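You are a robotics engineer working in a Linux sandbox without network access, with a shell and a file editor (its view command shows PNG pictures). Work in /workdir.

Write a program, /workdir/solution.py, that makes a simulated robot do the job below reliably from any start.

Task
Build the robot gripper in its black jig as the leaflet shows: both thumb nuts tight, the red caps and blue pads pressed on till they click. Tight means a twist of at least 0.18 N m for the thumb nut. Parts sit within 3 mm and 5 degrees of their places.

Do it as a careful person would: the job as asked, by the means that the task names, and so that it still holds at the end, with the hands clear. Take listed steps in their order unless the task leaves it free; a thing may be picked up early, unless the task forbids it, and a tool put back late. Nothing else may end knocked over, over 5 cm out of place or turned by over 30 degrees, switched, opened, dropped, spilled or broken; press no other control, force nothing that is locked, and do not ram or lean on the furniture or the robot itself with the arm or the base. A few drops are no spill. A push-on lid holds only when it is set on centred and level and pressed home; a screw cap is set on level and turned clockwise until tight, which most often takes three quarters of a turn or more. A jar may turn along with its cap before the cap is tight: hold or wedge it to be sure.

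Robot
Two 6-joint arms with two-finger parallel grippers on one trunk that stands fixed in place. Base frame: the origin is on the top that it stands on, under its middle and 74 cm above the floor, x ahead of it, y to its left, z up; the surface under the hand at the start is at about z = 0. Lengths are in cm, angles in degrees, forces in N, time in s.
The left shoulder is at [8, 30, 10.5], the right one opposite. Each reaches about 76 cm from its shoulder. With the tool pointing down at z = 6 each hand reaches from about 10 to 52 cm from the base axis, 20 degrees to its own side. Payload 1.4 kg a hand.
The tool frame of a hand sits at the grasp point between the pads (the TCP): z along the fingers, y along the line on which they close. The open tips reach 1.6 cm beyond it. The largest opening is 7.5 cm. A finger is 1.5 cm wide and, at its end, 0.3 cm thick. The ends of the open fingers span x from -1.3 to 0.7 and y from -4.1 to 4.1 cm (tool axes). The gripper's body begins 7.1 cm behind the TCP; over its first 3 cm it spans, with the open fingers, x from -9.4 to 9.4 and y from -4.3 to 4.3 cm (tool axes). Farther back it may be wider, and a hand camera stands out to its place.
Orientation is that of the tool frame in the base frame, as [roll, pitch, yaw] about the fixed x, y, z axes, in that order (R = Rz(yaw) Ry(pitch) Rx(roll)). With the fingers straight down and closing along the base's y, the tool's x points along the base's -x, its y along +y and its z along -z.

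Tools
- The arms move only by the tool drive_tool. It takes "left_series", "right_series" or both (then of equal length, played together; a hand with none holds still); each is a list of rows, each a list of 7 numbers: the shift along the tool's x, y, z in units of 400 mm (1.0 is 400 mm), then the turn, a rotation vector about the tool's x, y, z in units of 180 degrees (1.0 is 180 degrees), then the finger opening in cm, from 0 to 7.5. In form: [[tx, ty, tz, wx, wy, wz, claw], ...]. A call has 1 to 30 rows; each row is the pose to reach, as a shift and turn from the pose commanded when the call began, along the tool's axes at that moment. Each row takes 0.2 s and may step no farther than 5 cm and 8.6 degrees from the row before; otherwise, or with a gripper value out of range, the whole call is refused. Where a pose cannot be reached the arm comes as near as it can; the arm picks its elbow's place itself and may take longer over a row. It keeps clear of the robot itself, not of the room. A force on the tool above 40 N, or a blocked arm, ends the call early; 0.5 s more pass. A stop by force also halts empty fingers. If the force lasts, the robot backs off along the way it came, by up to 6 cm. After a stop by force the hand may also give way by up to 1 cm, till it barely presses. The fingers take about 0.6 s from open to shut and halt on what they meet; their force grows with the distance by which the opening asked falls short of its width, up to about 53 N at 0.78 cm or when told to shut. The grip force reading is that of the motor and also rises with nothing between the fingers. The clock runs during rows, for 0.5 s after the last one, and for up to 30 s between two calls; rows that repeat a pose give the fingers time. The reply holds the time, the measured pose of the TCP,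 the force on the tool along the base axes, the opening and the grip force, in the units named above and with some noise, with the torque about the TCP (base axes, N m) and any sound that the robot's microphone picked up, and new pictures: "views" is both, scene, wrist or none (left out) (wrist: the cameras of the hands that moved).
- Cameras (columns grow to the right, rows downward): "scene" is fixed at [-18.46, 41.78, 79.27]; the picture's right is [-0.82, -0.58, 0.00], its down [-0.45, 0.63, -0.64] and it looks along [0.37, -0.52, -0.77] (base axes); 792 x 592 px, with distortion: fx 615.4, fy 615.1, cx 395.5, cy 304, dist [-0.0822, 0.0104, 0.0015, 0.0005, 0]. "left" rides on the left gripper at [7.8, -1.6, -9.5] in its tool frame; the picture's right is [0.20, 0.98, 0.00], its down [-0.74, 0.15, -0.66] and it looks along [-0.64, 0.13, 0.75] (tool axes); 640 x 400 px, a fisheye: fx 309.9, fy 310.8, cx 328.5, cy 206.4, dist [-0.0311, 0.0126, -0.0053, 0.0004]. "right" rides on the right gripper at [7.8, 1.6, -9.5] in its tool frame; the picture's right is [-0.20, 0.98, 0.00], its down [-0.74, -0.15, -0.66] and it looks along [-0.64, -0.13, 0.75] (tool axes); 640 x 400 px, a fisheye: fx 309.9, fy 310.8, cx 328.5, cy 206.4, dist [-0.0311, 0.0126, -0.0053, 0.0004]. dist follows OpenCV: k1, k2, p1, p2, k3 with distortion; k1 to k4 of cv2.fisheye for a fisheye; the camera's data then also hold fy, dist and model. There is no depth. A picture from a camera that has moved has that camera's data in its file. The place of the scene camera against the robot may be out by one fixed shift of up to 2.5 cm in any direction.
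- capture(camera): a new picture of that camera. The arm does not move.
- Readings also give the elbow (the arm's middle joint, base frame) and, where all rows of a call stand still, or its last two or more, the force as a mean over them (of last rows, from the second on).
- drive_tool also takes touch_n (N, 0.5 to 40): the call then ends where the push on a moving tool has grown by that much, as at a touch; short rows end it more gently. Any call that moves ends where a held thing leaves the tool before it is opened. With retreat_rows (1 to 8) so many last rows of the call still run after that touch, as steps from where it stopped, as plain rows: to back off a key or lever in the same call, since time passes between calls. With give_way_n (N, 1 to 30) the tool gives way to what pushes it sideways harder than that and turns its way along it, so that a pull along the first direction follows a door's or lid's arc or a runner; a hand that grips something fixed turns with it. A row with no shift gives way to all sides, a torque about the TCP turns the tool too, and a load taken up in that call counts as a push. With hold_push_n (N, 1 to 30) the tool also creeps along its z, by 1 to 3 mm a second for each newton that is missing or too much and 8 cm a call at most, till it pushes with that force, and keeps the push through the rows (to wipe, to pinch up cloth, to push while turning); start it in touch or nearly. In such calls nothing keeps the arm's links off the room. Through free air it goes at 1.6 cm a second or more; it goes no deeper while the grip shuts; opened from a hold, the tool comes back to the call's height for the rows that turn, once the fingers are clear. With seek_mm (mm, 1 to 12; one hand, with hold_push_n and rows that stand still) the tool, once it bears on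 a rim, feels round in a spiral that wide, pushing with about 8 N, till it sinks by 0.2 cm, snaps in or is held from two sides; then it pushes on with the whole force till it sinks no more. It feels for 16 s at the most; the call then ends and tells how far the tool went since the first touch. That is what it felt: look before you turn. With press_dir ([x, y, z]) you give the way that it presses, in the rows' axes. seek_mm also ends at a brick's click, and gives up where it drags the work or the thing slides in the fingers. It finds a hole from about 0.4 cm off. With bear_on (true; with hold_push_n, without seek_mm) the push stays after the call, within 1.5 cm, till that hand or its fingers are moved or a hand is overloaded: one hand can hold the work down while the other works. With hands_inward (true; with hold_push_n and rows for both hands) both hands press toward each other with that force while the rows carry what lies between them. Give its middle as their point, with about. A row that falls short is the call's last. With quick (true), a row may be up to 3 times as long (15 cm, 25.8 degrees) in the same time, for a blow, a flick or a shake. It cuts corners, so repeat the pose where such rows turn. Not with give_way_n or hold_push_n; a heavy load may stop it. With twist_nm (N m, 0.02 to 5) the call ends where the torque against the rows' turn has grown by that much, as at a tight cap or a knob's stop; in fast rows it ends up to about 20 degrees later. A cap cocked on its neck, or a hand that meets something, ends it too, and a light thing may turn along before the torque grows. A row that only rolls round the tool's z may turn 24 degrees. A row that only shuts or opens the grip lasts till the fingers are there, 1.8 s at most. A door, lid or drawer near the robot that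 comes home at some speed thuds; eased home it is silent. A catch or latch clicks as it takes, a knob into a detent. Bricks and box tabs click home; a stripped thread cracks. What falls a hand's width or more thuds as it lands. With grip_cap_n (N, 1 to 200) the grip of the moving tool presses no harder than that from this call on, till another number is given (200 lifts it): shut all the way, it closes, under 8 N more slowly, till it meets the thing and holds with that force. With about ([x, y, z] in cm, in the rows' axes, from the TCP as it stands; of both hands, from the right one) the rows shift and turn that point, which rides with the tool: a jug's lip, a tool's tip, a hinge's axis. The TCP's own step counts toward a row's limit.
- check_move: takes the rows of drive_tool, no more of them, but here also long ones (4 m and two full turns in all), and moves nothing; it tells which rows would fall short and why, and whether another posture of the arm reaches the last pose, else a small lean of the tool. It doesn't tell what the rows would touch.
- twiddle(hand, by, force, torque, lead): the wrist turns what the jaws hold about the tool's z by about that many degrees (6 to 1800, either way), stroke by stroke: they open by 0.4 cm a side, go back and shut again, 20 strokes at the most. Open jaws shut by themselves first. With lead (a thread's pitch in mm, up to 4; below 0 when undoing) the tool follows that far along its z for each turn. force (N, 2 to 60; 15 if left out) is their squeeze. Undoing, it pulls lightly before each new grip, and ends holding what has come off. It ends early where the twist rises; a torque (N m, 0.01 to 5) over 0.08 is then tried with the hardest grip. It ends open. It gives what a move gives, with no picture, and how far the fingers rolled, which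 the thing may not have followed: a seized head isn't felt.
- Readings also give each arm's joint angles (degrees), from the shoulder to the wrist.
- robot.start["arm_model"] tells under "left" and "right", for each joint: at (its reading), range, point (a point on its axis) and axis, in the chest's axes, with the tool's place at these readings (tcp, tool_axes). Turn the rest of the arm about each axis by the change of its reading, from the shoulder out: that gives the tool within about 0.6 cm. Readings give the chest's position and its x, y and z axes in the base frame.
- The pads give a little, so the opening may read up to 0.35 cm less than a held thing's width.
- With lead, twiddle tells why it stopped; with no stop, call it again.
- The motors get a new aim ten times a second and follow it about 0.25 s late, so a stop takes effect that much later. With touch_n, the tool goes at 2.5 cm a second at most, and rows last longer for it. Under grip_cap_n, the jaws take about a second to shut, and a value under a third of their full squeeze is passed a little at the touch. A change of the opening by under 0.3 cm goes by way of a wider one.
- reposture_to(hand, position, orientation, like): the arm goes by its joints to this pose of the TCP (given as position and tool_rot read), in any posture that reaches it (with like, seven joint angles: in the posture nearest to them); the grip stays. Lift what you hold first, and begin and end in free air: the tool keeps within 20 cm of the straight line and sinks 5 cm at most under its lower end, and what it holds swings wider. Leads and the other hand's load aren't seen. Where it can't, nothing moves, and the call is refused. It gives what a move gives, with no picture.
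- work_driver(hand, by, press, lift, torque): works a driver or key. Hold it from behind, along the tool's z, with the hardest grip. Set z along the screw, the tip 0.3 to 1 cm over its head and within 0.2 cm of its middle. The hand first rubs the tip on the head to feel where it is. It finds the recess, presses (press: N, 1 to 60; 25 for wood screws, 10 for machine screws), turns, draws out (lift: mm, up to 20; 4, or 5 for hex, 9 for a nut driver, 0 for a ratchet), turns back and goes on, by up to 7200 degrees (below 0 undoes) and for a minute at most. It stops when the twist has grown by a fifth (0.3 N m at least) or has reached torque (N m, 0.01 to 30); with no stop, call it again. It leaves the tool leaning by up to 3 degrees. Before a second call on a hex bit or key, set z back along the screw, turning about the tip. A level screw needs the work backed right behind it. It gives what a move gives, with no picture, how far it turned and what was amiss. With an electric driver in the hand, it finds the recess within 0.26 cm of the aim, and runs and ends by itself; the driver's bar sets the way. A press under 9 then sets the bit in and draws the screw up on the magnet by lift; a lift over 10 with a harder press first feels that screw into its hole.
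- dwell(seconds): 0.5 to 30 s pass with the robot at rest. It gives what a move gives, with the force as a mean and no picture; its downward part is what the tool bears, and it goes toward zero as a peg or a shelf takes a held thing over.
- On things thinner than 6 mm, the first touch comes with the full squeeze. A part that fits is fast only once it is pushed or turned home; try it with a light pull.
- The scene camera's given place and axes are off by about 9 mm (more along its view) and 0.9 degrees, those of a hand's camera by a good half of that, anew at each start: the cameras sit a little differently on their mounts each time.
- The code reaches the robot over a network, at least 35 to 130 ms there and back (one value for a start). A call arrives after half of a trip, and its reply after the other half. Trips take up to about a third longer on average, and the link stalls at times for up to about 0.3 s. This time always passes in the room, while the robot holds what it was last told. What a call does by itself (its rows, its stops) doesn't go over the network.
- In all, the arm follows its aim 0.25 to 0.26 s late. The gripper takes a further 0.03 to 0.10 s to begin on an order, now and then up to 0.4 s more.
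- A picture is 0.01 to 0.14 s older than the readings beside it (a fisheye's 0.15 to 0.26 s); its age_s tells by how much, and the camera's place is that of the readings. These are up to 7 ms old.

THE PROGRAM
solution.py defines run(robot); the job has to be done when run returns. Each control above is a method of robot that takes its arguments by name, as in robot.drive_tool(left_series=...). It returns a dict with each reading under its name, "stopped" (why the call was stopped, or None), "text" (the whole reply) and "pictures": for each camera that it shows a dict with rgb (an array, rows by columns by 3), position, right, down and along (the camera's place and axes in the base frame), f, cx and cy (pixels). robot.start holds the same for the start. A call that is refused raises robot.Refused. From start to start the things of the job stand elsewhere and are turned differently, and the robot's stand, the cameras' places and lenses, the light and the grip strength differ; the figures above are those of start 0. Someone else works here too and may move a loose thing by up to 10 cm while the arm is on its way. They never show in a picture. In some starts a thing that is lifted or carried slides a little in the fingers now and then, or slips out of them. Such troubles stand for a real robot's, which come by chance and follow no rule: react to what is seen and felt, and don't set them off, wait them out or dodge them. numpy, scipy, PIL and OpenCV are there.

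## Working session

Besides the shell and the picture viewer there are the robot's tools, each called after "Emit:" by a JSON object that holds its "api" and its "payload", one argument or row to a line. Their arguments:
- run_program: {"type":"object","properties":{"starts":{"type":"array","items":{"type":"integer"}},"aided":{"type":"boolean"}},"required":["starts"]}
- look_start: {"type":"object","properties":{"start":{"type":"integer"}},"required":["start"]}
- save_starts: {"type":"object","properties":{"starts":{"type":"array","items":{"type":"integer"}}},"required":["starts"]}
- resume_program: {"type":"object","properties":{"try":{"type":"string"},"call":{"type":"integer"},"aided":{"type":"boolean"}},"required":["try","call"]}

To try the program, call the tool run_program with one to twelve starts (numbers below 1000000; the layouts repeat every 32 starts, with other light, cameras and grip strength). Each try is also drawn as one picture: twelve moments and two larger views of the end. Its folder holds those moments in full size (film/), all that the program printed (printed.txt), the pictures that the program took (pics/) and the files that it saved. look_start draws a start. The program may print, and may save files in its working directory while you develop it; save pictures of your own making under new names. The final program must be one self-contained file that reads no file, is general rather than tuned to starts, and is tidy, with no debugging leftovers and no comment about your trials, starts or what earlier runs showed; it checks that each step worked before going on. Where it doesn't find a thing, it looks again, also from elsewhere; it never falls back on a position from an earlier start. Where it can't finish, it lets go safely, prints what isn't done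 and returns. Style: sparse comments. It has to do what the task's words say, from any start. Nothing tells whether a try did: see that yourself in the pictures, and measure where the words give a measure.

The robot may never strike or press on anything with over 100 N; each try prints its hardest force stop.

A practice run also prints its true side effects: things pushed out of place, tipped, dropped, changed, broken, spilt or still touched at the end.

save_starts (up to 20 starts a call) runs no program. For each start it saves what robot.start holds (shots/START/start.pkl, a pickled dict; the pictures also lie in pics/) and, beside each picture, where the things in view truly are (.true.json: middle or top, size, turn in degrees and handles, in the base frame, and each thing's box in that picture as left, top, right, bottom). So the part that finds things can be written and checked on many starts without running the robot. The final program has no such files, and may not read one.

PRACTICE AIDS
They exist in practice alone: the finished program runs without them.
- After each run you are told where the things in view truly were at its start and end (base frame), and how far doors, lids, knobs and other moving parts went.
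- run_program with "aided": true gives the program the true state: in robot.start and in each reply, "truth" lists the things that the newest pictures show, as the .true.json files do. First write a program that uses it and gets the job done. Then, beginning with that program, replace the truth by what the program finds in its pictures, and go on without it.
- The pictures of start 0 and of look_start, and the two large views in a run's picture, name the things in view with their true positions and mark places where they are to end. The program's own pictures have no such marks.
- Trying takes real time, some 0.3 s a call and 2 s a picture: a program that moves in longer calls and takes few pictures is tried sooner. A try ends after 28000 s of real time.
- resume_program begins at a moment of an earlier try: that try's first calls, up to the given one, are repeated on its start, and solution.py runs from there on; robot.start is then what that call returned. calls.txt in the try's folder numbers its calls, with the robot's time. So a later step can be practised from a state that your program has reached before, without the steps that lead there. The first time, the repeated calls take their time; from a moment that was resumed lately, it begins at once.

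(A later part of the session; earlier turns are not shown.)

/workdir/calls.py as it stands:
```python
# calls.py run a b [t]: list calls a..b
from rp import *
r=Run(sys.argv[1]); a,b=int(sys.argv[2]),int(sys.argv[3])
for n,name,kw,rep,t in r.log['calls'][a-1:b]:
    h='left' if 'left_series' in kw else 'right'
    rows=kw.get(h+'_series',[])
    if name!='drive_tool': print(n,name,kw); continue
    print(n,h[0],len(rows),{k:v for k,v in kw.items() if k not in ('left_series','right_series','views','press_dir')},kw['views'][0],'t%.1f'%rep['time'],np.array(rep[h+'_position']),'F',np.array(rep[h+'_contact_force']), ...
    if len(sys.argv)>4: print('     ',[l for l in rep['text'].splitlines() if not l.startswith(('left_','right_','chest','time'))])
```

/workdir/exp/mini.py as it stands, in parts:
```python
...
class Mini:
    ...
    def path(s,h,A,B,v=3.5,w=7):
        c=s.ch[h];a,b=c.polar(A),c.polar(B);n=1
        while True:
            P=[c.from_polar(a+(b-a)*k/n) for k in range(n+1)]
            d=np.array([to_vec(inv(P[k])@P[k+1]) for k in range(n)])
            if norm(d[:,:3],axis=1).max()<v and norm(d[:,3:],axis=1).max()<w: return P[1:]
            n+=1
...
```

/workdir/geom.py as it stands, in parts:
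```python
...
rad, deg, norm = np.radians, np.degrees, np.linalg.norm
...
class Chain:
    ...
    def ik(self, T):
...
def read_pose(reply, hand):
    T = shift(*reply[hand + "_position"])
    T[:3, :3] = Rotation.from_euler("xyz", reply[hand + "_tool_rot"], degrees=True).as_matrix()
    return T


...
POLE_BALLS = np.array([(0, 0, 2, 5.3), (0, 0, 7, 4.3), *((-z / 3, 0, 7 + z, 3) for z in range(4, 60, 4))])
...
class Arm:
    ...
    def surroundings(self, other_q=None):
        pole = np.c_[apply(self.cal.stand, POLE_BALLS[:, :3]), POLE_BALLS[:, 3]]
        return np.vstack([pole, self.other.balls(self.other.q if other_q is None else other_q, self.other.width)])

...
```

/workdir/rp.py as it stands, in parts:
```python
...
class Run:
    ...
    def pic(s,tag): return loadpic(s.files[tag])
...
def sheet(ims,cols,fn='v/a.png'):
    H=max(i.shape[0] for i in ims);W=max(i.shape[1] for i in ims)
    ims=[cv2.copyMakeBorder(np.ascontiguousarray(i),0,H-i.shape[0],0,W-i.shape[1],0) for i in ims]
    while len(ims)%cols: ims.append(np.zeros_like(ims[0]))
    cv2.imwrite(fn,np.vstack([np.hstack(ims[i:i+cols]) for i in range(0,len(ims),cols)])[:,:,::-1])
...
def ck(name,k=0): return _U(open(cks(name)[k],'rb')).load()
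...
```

```bash
cd /workdir; cat > t_oor2.py <<'EOF'
from rp import *
out=[]
for d in sorted(glob.glob('runs/01[789]_*')+glob.glob('runs/020_*')):
    r=Run(d); s=ck(os.path.basename(d),-1)
    for n,nm,kw,rep,t in r.log['calls']:
        if nm!='drive_tool': continue
        h='left' if 'left_series' in kw else 'right'
        a=s.arms[h=='right']
        a.q=a.chain.ik(read_pose(rep,h)); a.other.q=a.other.chain.ik(read_pose(rep,a.other.name)); a.other.width=rep[a.other.name+'_grip_width']
        if norm(a.reading[:2,3]-a.other.chain.base[:2])>99: continue
        balls=a.balls(a.q,rep[h+'_grip_width']); own,hand,moving=balls[:7],balls[13:],balls[2:]
        ar=a.surroundings(); np_=len(POLE_BALLS)
        g=lambda a,b:(cdist(a[:, :3], b[:, :3]) - a[:, 3:] - b[:, 3])
        C=g(moving,ar[np_:])
        if C.min()<9: out.append((C.min(),'other arm' in rep['text'],d[5:],n,np.unravel_index(C.argmin(),C.shape),a.q,a.other.q,g(balls[7:14],ar[np_+4:np_+9]).min()))
last=set()
for o in sorted(out,key=lambda o:o[0]):
    key=(o[2],o[1],tuple(o[4]))
    if key in last or (o[0]>5 and not o[1]): continue
    last.add(key); print('  %.2f'%o[0],o[1],o[2],o[3],[int(o[4][0])+2,int(o[4][1])],o[5].round(),o[6].round()[:3],'%.1f'%o[7])
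EOF
python t_oor2.py; python - <<'EOF'
from rp import *
r=Run('020_start237'); r2=Run('020_start239'); r3=Run('020_start231')
sheet([r.pic(t)['rgb'] for t in r.files if t[0] in (421,437,456,488)]+[r2.pic(t)['rgb'] for t in r2.files if t[0] in (104,105)],2)
EOF
python calls.py 020_start237 421 445; python calls.py 020_start239 98 105
```

```text
  0.78 False 018_start21 17 [34, 3] [-77.  43.  40.  76.   3. -11.] [-56. -20. 100.] 2.9
  1.03 False 020_start235 335 [12, 4] [-86.  43.  62.  75.  -0.  41.] [-57. -20.  99.] 1.0
  1.35 True 020_start231 58 [12, 5] [-92.  33.  69.  58.  -3. -10.] [-139.  -20.  100.] 1.3
  1.85 True 018_start26 298 [12, 6] [-81.  30.  79.  40.   2.   5.] [-104.  -20.  100.] 1.9
  2.11 False 020_start235 332 [12, 3] [-86.  43.  69.  67.  -0.  42.] [-57. -20.  99.] 2.5
  2.14 False 020_start231 78 [12, 5] [-91.  36.  71.  61.  -2. -10.] [-138.  -20.   99.] 2.1
  2.47 True 020_start235 368 [12, 5] [92. 36. 64. 68.  5. 12.] [ 27. -19.  98.] 2.5
  2.63 False 018_start26 344 [34, 1] [85. 43. 64. 70.  0. 47.] [  2. -20. 100.] 6.3
  2.70 False 020_start235 363 [34, 1] [92. 37. 76. 53.  5. 12.] [ 27. -19.  98.] 4.1
  2.88 False 017_start6 18 [36, 4] [-76.  46.  33.  74.  -1.  16.] [-80. -20. 100.] 3.6
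  3.13 True 020_start248 426 [12, 5] [86. 41. 57. 79. -2. 16.] [ 62. -20. 100.] 3.1
  3.17 False 018_start26 351 [18, 1] [85. 44. 67. 66.  1. 47.] [  2. -20. 100.] 7.0
  3.28 False 019_start9 16 [34, 3] [-71.  41.  52.  62. -12. -40.] [-56. -20. 100.] 9.5
  3.42 True 020_start231 57 [12, 6] [-84.  31.  67.  75.  -1.  -9.] [-139.  -20.  100.] 3.4
  3.49 False 017_start12 14 [15, 5] [-70.  34.  57.  76.  -8.  97.] [-44. -20. 100.] 14.1
  3.54 False 020_start231 77 [12, 4] [-91.  36.  77.  54.  -2. -10.] [-138.  -20.   99.] 3.5
  3.60 False 020_start229 339 [17, 1] [82. 48. 59. 71. -1. 33.] [  4. -20. 100.] 8.2
  3.62 False 020_start229 341 [18, 1] [82. 48. 59. 71. -1. 33.] [  4. -20. 100.] 8.2
  3.62 False 020_start237 707 [12, 6] [-77.  31.  66.  73. -14.  77.] [-91. -20. 101.] 3.6
  3.65 False 020_start233 320 [17, 1] [86. 39. 74. 57.  2. 13.] [ 26. -20. 100.] 7.0
  3.80 False 017_start1 295 [12, 37] [75. 44. 57. 72.  3. 22.] [  3. -20. 100.] 13.0
  3.83 False 020_start244 3 [12, 6] [ -76.   33.   62.   74.   30. -108.] [-92. -20. 100.] 3.8
  3.87 False 020_start229 335 [12, 15] [82. 48. 52. 79. -2. 32.] [  4. -20. 100.] 7.3
  3.93 False 017_start13 6 [15, 3] [-72.  46.  39.  82.  17.  78.] [-80. -20. 100.] 7.6
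  3.95 False 020_start237 679 [15, 15] [  65.   39.   67.   61.   36. -102.] [  3. -20. 101.] 21.9
  3.96 False 020_start248 425 [12, 5] [86. 41. 63. 74. -2. 16.] [ 62. -20. 100.] 4.0
  4.06 False 019_start13 6 [15, 3] [-72.  45.  40.  81.  17.  79.] [-80. -20. 100.] 7.7
  4.07 False 018_start13 6 [15, 3] [-72.  45.  40.  81.  17.  78.] [-80. -20.  99.] 7.7
  4.18 False 020_start239 324 [17, 31] [-73.  38.  58.  57.  -5.  20.] [ -8. -19. 100.] 14.6
  4.19 False 020_start247 647 [12, 15] [-82.  46.  55.  76.   1. -94.] [ -8. -20. 100.] 8.3
  4.28 False 020_start237 657 [18, 36] [65. 34. 50. 69.  2. 36.] [  2. -20. 101.] 18.9
  4.28 False 020_start237 604 [34, 40] [72. 31. 67. 57. 13. 42.] [  3. -20. 100.] 16.1
  4.31 False 018_start16 20 [27, 3] [ 76.  38.  58.  54.  -3. -21.] [ 51. -20. 101.] 6.0
  4.33 False 020_start247 108 [18, 1] [78. 45. 65. 67.  7. 60.] [ 64. -20. 100.] 5.6
  4.38 False 017_start1 297 [25, 1] [75. 45. 63. 65.  4. 22.] [  3. -20. 100.] 13.1
  4.38 False 020_start248 418 [12, 4] [86. 40. 69. 68. -2. 16.] [ 62. -20. 100.] 4.4
  4.38 False 020_start247 103 [34, 1] [78. 44. 65. 67.  7. 60.] [ 65. -20. 100.] 5.6
  4.43 False 018_start13 941 [18, 5] [-78.  25.  70.  70. -15. -50.] [-80. -21. 101.] 4.7
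  4.50 False 020_start239 330 [15, 15] [-70.  36.  54.  76. -16. 107.] [ -8. -19. 100.] 16.7
  4.51 False 020_start237 699 [34, 37] [74. 25. 73. 49. 21. 32.] [  3. -20. 100.] 15.2
  4.52 False 018_start13 801 [25, 40] [ 68.  46.  39.  67.  -3. -44.] [ 14. -20. 100.] 17.2
  4.53 False 020_start239 183 [12, 15] [-80.  41.  49.  74.  -1. -38.] [ -8. -19. 100.] 8.7
  4.59 False 020_start239 250 [34, 28] [-58.  44.  37.  74. -20. -15.] [ -8. -20. 100.] 24.1
  4.63 False 017_start1 3 [12, 6] [ -74.   36.   68.   55.   26. -106.] [-116.  -20.  100.] 4.6
  4.64 False 018_start13 898 [34, 5] [-70.  24.  64.  69. -20. -18.] [-80. -20. 100.] 10.4
  4.71 False 018_start10 10 [25, 5] [100.  29.  56.  67. -29. -60.] [-165.  -20.  100.] 9.4
  4.71 False 018_start16 19 [34, 5] [83. 14. 81. 66. 15. 53.] [ 51. -20. 101.] 7.1
  4.74 False 017_start8 10 [34, 5] [-72.  32.  58.  60.   5. -13.] [-140.  -20.  100.] 5.9
  4.74 False 020_start233 325 [25, 1] [86. 38. 69. 65.  2. 13.] [ 26. -20. 100.] 6.7
  4.80 False 020_start248 432 [12, 3] [85. 42. 70. 64. -3. 16.] [ 63. -20. 100.] 5.2
  4.80 False 018_start13 866 [34, 4] [93. 27. 60. 76. -2. 53.] [ 15. -20. 100.] 6.5
  4.88 False 018_start13 732 [34, 3] [ 86.  35.  50.  76. -15. 102.] [ 14. -20.  99.] 6.8
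  4.88 False 018_start10 17 [41, 1] [96. 27. 79. 48. 23. 56.] [-165.  -20.  100.] 9.7
  4.98 False 020_start224 15 [11, 6] [-76.  49.  50.  68.  22. -98.] [-92. -20. 100.] 5.0
421 l 14 {} w t685.9 [ 26.27 -16.64  10.49] F [ 0.6 -1.2  0. ] w 2.39 3.3s 
422 l 1 {} n t686.9 [ 26.12 -17.07   9.27] F [-3.3  8.3 -3. ] w 2.39 0.7s 
423 l 1 {} n t687.7 [ 26.02 -17.18   9.18] F [ 0.3 -1.1  0.6] w 2.39 0.6s 
424 l 1 {} n t688.7 [ 26.09 -17.19   8.3 ] F [ 3.9 -7.6  3.8] w 2.39 0.8s 
425 l 1 {} n t689.5 [ 26.06 -17.19   8.21] F [-0.2  1.2 -1.2] w 2.39 1.9s 
426 l 1 {} n t690.3 [ 25.97 -17.1    8.39] F [ 2.7 -5.2  0.2] w 2.39 1.8s 
427 l 1 {} n t691.0 [ 26.03 -17.     9.33] F [-1.6  3.6 -3.5] w 2.39 1.2s 
428 l 1 {} n t691.8 [ 26.12 -17.08   9.43] F [-1.   2.1 -0.8] w 2.39 0.6s 
429 l 1 {} n t692.8 [ 26.25 -17.13   9.04] F [-5.3  8.7 -4.5] w 2.39 0.7s 
430 l 1 {} n t693.6 [ 26.22 -16.97   8.2 ] F [ 2.9 -9.3  1.1] w 2.39 1.1s 
431 l 1 {} n t694.5 [ 26.16 -17.06   8.35] F [-2.9  8.6 -3.6] w 2.39 2.2s 
432 l 7 {'hold_push_n': 4} n t696.5 [ 26.24 -17.2    8.26] F [ 0.4 -3.4  2.4] w 2.39 4.2s 
433 l 30 {'hold_push_n': 3} n t703.1 [ 26.28 -17.48   8.17] F [0.5 0.1 6.6] w 2.39 19.5s 
434 l 6 {'hold_push_n': 12} n t704.9 [ 26.17 -17.53   8.15] F [ 0.3  2.1 10. ] w 2.39 4.2s 
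435 l 1 {} n t705.6 [ 26.19 -17.55   8.19] F [-1.2  5.7  2.2] w 2.39 2.0s 
436 l 2 {} n t706.8 [ 26.1  -17.42   7.3 ] F [-1.4  3.6  0.9] w 3.38 1.7s 
437 l 6 {} w t708.6 [ 25.98 -17.18  10.  ] F [-1.   2.9 -1.3] w 3.38 1.8s 
438 l 1 {} n t709.5 [ 26.06 -17.09   9.23] F [ 3.6 -8.6  3. ] w 3.38 0.4s 
439 l 1 {} n t710.3 [ 26.14 -17.1   10.11] F [-1.2  1.2 -0.9] w 3.38 0.3s 
440 l 2 {} n t711.3 [ 26.13 -17.04   8.04] F [-3.2  5.4 -1.8] w 3.38 0.4s 
441 l 2 {} n t712.5 [ 25.93 -16.87   8.18] F [-0.2  0.6 -0.5] w 0.0 2.0s 
442 l 2 {} n t713.7 [ 26.   -17.04   8.23] F [-0.5  0.2  0.1] w 3.41 1.3s 
443 l 4 {} n t715.1 [ 25.99 -17.1   12.02] F [-0.3  0.  -0.3] w 3.41 0.8s 
444 l 18 {} w t720.2 [34.96 29.79  5.93] F [ 2.3 -0.4  1.2] w 3.81 2.9s 
445 l 2 {} n t721.4 [35.56 30.07  4.47] F [-1.2 -0.7  1.4] w 3.81 0.6s 
98 l 1 {} n t230.6 [40.76 40.5   1.62] F [-1.9  0.1 -1.9] w 2.9 0.7s 
99 l 1 {} n t231.4 [40.7  40.43  1.68] F [ 5.9  2.6 -0.2] w 2.9 0.6s 
100 l 1 {} n t232.3 [40.66 40.38  1.67] F [ 0.9  0.2 -0.6] w 2.9 1.0s 
101 l 2 {'grip_cap_n': 200} n t233.5 [40.64 40.36  1.71] F [-0.8 -1.1  0.2] w 1.54 1.2s 
102 l 1 {} n t234.4 [40.63 40.46  2.15] F [ 3.8  1.3 -2.9] w 1.54 1.0s 
103 l 4 {} n t235.8 [40.86 40.31  6.08] F [ 0.8 -0.3 -1.6] w 1.54 1.9s 
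104 l 15 {} w t239.5 [37.08  9.32  6.21] F [ 1.1 -0.1  0.5] w 0.0 5.3s 
105 l 11 {} w t242.6 [30.39 19.76 10.04] F [ 1.7 -0.5  0.7] w 7.49 3.6s 
```

View /workdir/v/a.png

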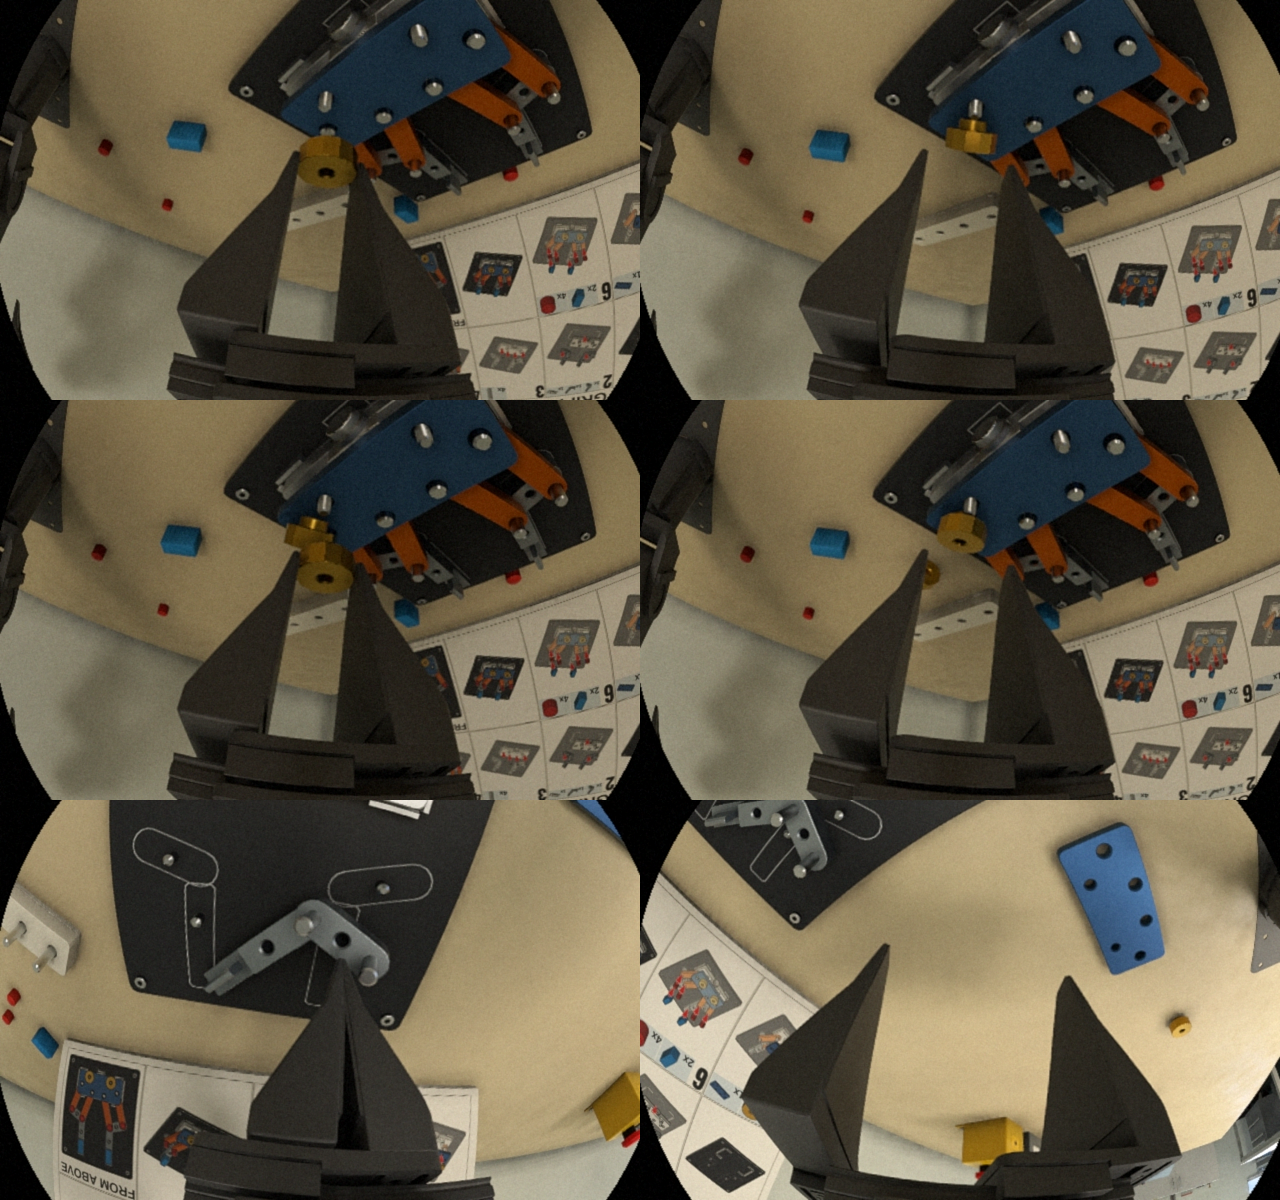

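```bash
cd /workdir && wc -l src/* && cat src/f_arms.py
```

```text
    5 src/0_head.txt
  123 src/a_geom.py
   63 src/b_cam.py
  246 src/c_edges.py
  102 src/d_models.py
  119 src/e_calib.py
  309 src/f_arms.py
  212 src/g_find.py
  146 src/h_scout.py
  115 src/i_grasp.py
  279 src/j_handle.py
  247 src/k_build.py
   11 src/z_run.py
 1977 total


# ---------------------------------------------------------------- the bench and the arms

TIP = 1.45     # how far the fingertips reach beyond the TCP
ALOFT = 6.6    # whatever travels stays this high over the table
OPEN = 7.5

# Balls round the arm: link, centre and radius. The first seven lie next to its foot.
LINK_BALLS = np.array([
    (0, 0, 0, -6, 4.2), (0, 1.5, 0, 0, 4.8), *((1, 0, 0, z, 3.8) for z in (6, 11, 16)), (1, 0, 0, 21, 4.8),
    (1, 0, 0, 26.4, 5.3), (2, 4, 0, 5, 5), *((2, x, 0, 6, 3.5) for x in (10, 15, 20)), (2, 24.5, 0, 6, 4.3),
    (3, 4, 0, -6, 4), (4, 0, 0, 0, 4), (6, -4.4, 0, -12, 3.8), (6, 8.5, -1.6, -10.3, 2.3), (6, 3, 0, -12.5, 2.5),
    *((6, x, y, -7.6, 2.2) for x in (-9, -6, -3, -0.8) for y in (-2.4, 2.4))])
JAW_BALLS = np.array([*((x, 1.3, -5.8, 1.5) for x in (-9.3, -6.5, -3.5, -0.6)), (-4.3, 0.8, -4, 1.1),
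                      (-2.2, 0.5, -2.2, 1.0), (-0.4, 0.7, -3, 1.2), (-0.4, 0.2, -0.6, 0.9), (0, 0.1, 0.8, 0.65)])
POLE_BALLS = np.array([(0, 0, 2, 5.3), (0, 0, 7, 4.3), *((-z / 3, 0, 7 + z, 3) for z in range(4, 60, 4))])
FOOT_PLATE = Shape(0.6).prism(rounded(-3.6, 3.6, -10, 10, 0), 0, 0.6).done()


class Trouble(Exception):
    """A step did not work out; it may be tried again."""


class Thing:
    def __init__(self, kind, pose, quality=0.0, shape=None):
        self.kind, self.shape, self.pose, self.quality = kind, shape or SHAPES[kind], pose, quality

    @property
    def centre(self):
        return apply(self.pose, self.shape.centre)


class Bench:
    """What stands where, in the jig's frame with z = 0 on the table."""

    FREE = np.array([(-52, -32), (52, 37)])     # where parts are looked for
    BOUNDS = (Shape().prism(rounded(55, 99, -99, 99, 0), -9, 99, drawn=False)
              .prism(rounded(-199, 99, 39, 99, 0), -9, 99, drawn=False)
              .prism(rounded(-199, -50.3, 13.7, 99, 0), -9, 8.2, drawn=False)
              .prism(rounded(-199, -51.3, 16.5, 99, 0), -9, 12, drawn=False).done())

    def __init__(self):
        self.loose, self.built, self.last_seen = [], [], np.zeros(3)
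        self.emptied, self.failed = [], []      # slots of the rack; poses of the hand that came to nothing
        self.jig = Thing("jig", JIG)
        self.leaflet = Thing("leaflet", flat(-1, 17.5), shape=leaflet_shape(29.0))    # kept wide until it has been seen

    def fill_rack(self, rack):
        """Takes a pin to stand in each slot that is not known to be empty."""
        slots = [rack.pose @ shift((k - 1.5) * PITCH, 0, 0.4) for k in range(4)]
        self.loose[:] = [t for t in self.loose if t.kind != "pin"]
        self.loose += [Thing("pin", s, 1.0) for s in slots if all(norm(s[:3, 3] - e) > 0.8 for e in self.emptied)]

    def distance(self, points):
        return np.minimum(self.BOUNDS.distance(points), self.leaflet.shape.distance(apply(inv(self.leaflet.pose), points)))

    def screens(self, point):
        """What may hide a part that lies by the jig."""
        return [t for t in (self.jig, *self.built) if t.shape.distance(apply(inv(t.pose), [point]))[0] < 4]

    def near(self, point, reach, but=()):
        return [t for t in self.loose + self.built if t not in but and norm(t.centre - point) < reach + t.shape.radius]


def gap_to(others, shape, pose):
    """How far a shape at this pose stays from the other things."""
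    gaps = [9.0]
    for thing in others:
        between = inv(thing.pose) @ pose
        gaps += [thing.shape.distance(apply(between, shape.p)).min(),
                 shape.distance(apply(inv(between), thing.shape.p)).min()]
    return min(gaps)


class Arm:
    """Moves one arm by true poses in the jig's frame."""

    def __init__(self, robot, index, cal, bench):
        self.robot, self.index, self.cal, self.bench = robot, index, cal, bench
        self.name, self.chain = ("left", "right")[index], cal.chains[index]
        self.lens = Lens(robot.start["pictures"][self.name])
        self.other = self.held = None   # `held` is a Thing posed in the tool's frame
        self.opening, self.trim, self.lash, self.heard = OPEN, np.eye(4), np.zeros(6), ""
        self.q = self.rest = self.chain.ik(read_pose(robot.start, self.name))
        self.note(robot.start)

    def note(self, reply):
        self.reply, self.reading = reply, read_pose(reply, self.name)
        self.width = reply[self.name + "_grip_width"]
        q = self.chain.ik(self.reading)
        self.lash, self.q = np.clip(self.lash + (q - self.q) / 0.15, -1, 1), q

    @property
    def tool(self):
        return self.trim @ self.cal.tool(self.index, self.q, self.lash)

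    @property
    def mount(self):
        return self.cal.mounts[self.index]

    @property
    def foot(self):
        return apply(self.cal.feet[self.index], self.chain.base)

    @property
    def resting(self):
        return abs(self.q - self.rest).max() < 8

    def solve(self, tool, slack=2.5):
        q = self.cal.joints_for(self.index, inv(self.trim) @ tool, self.lash)
        return q if self.chain.slack(q) >= slack else None

    # -- keeping clear

    def balls(self, q, opening, held=None):
        frames = self.cal.feet[self.index] @ self.chain.frames(q + self.cal.own(self.index)[:6])
        f = frames[LINK_BALLS[:, 0].astype(int)]
        links = np.c_[np.einsum("nij,nj->ni", f[:, :3, :3], LINK_BALLS[:, 1:4] * (1, 1 - 2 * self.index, 1)) + f[:, :3, 3], LINK_BALLS[:, 4]]
        jaw = JAW_BALLS + (0, opening / 2, 0, 0)
        hand = [jaw, jaw * (1, -1, 1, 1)]
        if held:
            points = apply(held.pose, held.shape.points[::max(1, len(held.shape.points) // 24)])
            points[:, 2] += 0.25 * abs(points[:, 0])    # it may swing in the jaws
            hand.append(np.c_[points, np.full(len(points), 0.1)])
        hand = np.vstack(hand)
        return np.vstack([links, np.c_[apply(frames[-1], hand[:, :3]), hand[:, 3]]])

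    def surroundings(self, other_q=None):
        pole = np.c_[apply(self.cal.stand, POLE_BALLS[:, :3]), POLE_BALLS[:, 3]]
        return np.vstack([pole, self.other.balls(self.other.q if other_q is None else other_q, self.other.width)])

    def room(self, q, opening, held, around):
        """The arm's least distance from the room and the robot, and the height of its hand."""
        balls = self.balls(q, opening, held)
        own, hand, moving = balls[:7], balls[13:], balls[2:]
        gaps = [(self.bench.distance(moving[:, :3]) - moving[:, 3]).min()]
        gaps += [(cdist(a[:, :3], b[:, :3]) - a[:, 3:] - b[:, 3]).min() for a, b in ((moving, around), (hand, own))]
        return min(gaps), (hand[:, 2] - hand[:, 3]).min()

    def sees(self, q, points):
        """How clearly, from 0 to 1, the hand's camera would show points of the table from these joints."""
        tool = self.cal.tool(self.index, q, self.lash)
        camera = tool @ self.mount
        eye, seen = camera[:3, 3], apply(inv(camera), points)
        ranges = norm(seen, axis=1)
        i = np.flatnonzero(self.lens.shows(self.lens.project(seen), 8) & (ranges < 44) & (eye[2] > 0.4 * ranges))
        blockers = [(jaw_shape(round(self.width, 1)), tool, 0.3)] + [(FOOT_PLATE, self.cal.stand @ shift(6, y), 0.3) for y in (30, -30)]
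        blockers += [(t.shape, t.pose, 0.5) for t in (self.bench.leaflet, self.bench.jig, *self.bench.built)]
        blockers += [(self.held.shape, tool @ self.held.pose, 0.3)] if self.held else []
        for shape, pose, margin in blockers:
            i = i[~shape.hides(apply(inv(pose), eye), apply(inv(pose), points[i]), margin)]
        balls = np.vstack([self.surroundings(), self.balls(q, OPEN)[:7]])
        rays, centres = (points[i] - eye) / ranges[i, None], balls[:, :3] - eye
        ahead = rays @ centres.T
        along = np.clip(ahead, 0, ranges[i, None])
        i = i[((centres ** 2).sum(1) - 2 * along * ahead + along ** 2 > balls[:, 3] ** 2).all(1)]
        return np.isin(np.arange(len(points)), i) * np.clip(45 * eye[2] / ranges ** 2 - 0.2, 0.1, 0.93)

    def aloft(self, tool, opening, held, around, margin=0.8):
        """Joints that put the hand at travelling height over this pose, leaning it if need be."""
        out = tool[:3, 3] - self.foot
        across = np.array([out[1], -out[0], 0]) / np.hypot(*out[:2])
        for lean in (0, 6, 12, 18, 25, 33):
            T = shift(*tool[:3, 3]) @ from_vec(np.r_[0, 0, 0, lean * across]) @ shift(*-tool[:3, 3]) @ tool
            q = self.solve(T)
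            if q is not None:
                q = self.solve(shift(z=max(0, ALOFT + 0.6 - self.room(q, opening, held, around)[1])) @ T)
            if q is not None and self.room(q, opening, held, around)[0] >= margin:
                return q
        return None

    def ease(self, q, opening, around):
        """Small steps of the joints that take the arm away from whatever it is close to."""
        def comfort(q):
            room, height = self.room(q, opening, self.held, around)
            return min(room, 2.5) + min(height, ALOFT) - 9 * (self.chain.slack(q) < 2)
        way = [q]
        while len(way) < 9 and comfort(way[-1]) < 2.2 + ALOFT:
            q = max(way[-1] + 2.5 * np.vstack([np.eye(6), -np.eye(6)]), key=comfort)
            if comfort(q) < comfort(way[-1]) + 0.05:
                break
            way.append(q)
        return way

    def route(self, start, end, opening):
        """Joint waypoints from start to end that keep the arm clear and aloft."""
        around, rng = self.surroundings(), np.random.default_rng(0)
        (*leave, start), (*arrive, end) = (self.ease(q, opening, around) for q in (start, end))
        ends = np.array([self.room(q, opening, self.held, around) for q in (start, end)])
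        least = np.minimum(ends.min(0) - 0.2, (2.0, ALOFT))

        def clear(a, b):
            steps = rng.permutation(np.linspace(0, 1, int(abs(b - a) @ (1, 1, 1, 0.6, 0.5, 0.3) / 4) + 3)[1:])
            return all((self.room(a + t * (b - a), opening, self.held, around) >= least).all() for t in steps)

        if clear(start, end):
            return [*leave, start, end, *arrive[::-1]]
        for attempt in range(240):
            t = np.sort(rng.uniform(0, 1, (2, 6)), 0)[:1 + attempt % 2]
            scatter = rng.normal(size=6) * (3, 6, 6, 6, 2, 4) * (1 + attempt / 30) - (0, min(4 + attempt / 3, 30), 0, 0, 0, 0)
            vias = np.clip(start + t * (end - start) + scatter, self.chain.low + (3, 3, 30, 3, 3, 3), self.chain.high - 3)
            way = [start, *vias, end]
            if all(clear(a, b) for a, b in zip(way, way[1:])):
                return [*leave, *way, *arrive[::-1]]
        raise Trouble("no clear way for the %s arm" % self.name)

    # -- moving

    def drive(self, poses, opening=None, look=False, **how):
        """Plays poses, given as the readings would have them; returns why it stopped early, if it did."""
        self.opening = self.opening if opening is None else float(np.clip(opening, 0, OPEN))
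        poses, origin = list(poses) + [poses[-1]] * 2 * look, self.reading
        while poses:
            part, poses = poses[:30], poses[30:]
            rows = [[*map(float, to_vec(inv(origin) @ T) / (40, 40, 40, 180, 180, 180)), self.opening] for T in part]
            views = "wrist" if look and not poses else "none"
            try:
                reply = self.robot.drive_tool(**{self.name + "_series": rows}, views=views, **how)
            except self.robot.Refused as refusal:
                raise Trouble(str(refusal))
            self.note(reply)
            self.other.note(reply)
            self.heard += "".join(line for line in reply["text"].splitlines() if line.startswith("heard"))
            origin, stop = part[-1], reply["stopped"] or "out of reach" * ("out of reach" in reply["text"])
            if stop: print("\n   [stop %s]" % stop[:110], end="")  #DBG
            if self.held and self.width < self.held.width - 0.45:
                row = np.argmin([norm(to_vec(inv(T) @ self.reading)) for T in part])
                earlier = self.cal.tool(self.index, self.chain.ik(part[max(row - 4, 0)]), self.lash)
                kind, self.held, self.bench.last_seen = self.held.kind, None, earlier[:3, 3] * (1, 1, 0)
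                print("\n   [LOST", self.bench.last_seen, self.tool[2, 3], self.width, self.heard, end="]")  #DBG
                raise Trouble("the %s slipped out of the hand" % kind)
            if stop:
                return stop
        return None

    def play(self, way, speed=4.0, **how):
        """Goes through joint waypoints at `speed` cm a row, easing in and out."""
        dense = [self.q]
        for q in way:
            dense += list(np.linspace(dense[-1], q, int(abs(q - dense[-1]).max() / 3) + 2)[1:])
        poses = [self.chain.fk(q) for q in dense]
        steps = np.array([to_vec(inv(a) @ b) for a, b in zip(poses, poses[1:])])
        clock = np.r_[0, np.cumsum(np.maximum(norm(steps[:, :3], axis=1) / speed, norm(steps[:, 3:], axis=1) / 7.2) + 1e-9)]
        rows = int(np.ceil(clock[-1])) + (clock[-1] > 1.5)
        pace = np.ones(rows)
        pace[[0, -1]] = 0.5 if rows > 2 else 1
        ticks = np.cumsum(pace) / pace.sum() * clock[-1]
        path = np.array([np.interp(ticks, clock, column) for column in np.transpose(dense)]).T
        stop = self.drive([self.chain.fk(q) for q in path], **how)
        for q in [] if stop else dense:
            self.lash = np.where(abs(path[-1] - q) > 0.8, np.sign(path[-1] - q), self.lash)
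        return stop

    def line(self, start, end):
        step = to_vec(inv(start) @ end)
        way = [self.solve(start @ from_vec(t * step), 0.5) for t in np.linspace(0, 1, int(norm(step[:3])) + 2)[1:]]
        if any(q is None for q in way):
            raise Trouble("out of the %s arm's reach" % self.name)
        return way

    def move(self, tool, speed=1.5, **how):
        return self.play(self.line(self.tool, tool), speed, **how)

    def settle(self, tool, within=0.05, tries=6):
        """Nudges the soft arm until it stands at this pose; height matters least."""
        for _ in range(tries):
            now = self.tool
            off, askew = now[:3, 3] - tool[:3, 3], norm(to_vec(inv(tool) @ now)[3:])
            if norm(off[:2]) < within and abs(off[2]) < 0.15 and askew < 10 * within:
                return True
            self.move(tool)
        return False

    def creep(self, tool, heights=(1.0, 0.7, 0.45, 0.25, 0.1)):
        """Comes down to just over this pose in steps, so that the joints' friction keeps to one side."""
        for attempt in range(3):
            for height in heights:
                off = self.tool[:2, 3] - tool[:2, 3]
                self.move(shift(*off * (norm(off) < 0.04), height) @ tool)
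            print(" creep", self.tool[:3, 3] - tool[:3, 3], end="")  #DBG
            if norm(self.tool[:2, 3] - tool[:2, 3]) < 0.07 + 0.02 * attempt:
                return

    def press(self, force, rows=5, wiggle=0.0, aside=(0, 0)):
        """Sinks straight down until it bears on something with this force, circling if asked to."""
        t = np.linspace(0, 1, rows)
        circling = wiggle * np.interp(t, (0, 0.1, 0.8, 0.95), (0, 0.6, 1, 0)) * heading(3 * 360 * t)
        return self.drive([shift(*xy + aside) @ self.reading for xy in circling.T], hold_push_n=force,
                          press_dir=[*map(float, -self.tool[2, :3])])

    def rise(self, height, **how):
        return self.drive([shift(z=height * t) @ self.reading for t in np.linspace(0, 1, int(abs(height)) + 2)[1:]], **how)

    def grip(self, opening, **how):
        return self.drive([self.reading] * 2, opening, **how)

    def travel(self, tool, opening=None, look=False):
        """Rises, goes round whatever is in the way and comes down to this pose."""
        self.trim = np.eye(4)
        width = self.width if self.held or opening is None else max(self.width, opening)
        around, last = self.surroundings(), self.solve(tool, 0.5)
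        up, over = self.aloft(self.tool, width, self.held, around, -9), self.aloft(tool, width, self.held, around, 0)
        if last is None:
            raise Trouble("out of the %s arm's reach" % self.name)
        up, over = self.q if up is None else up, last if over is None else over
        stop = self.play([*self.route(up, over, width), last], opening=opening, look=look)
        if stop:
            raise Trouble(stop)
```

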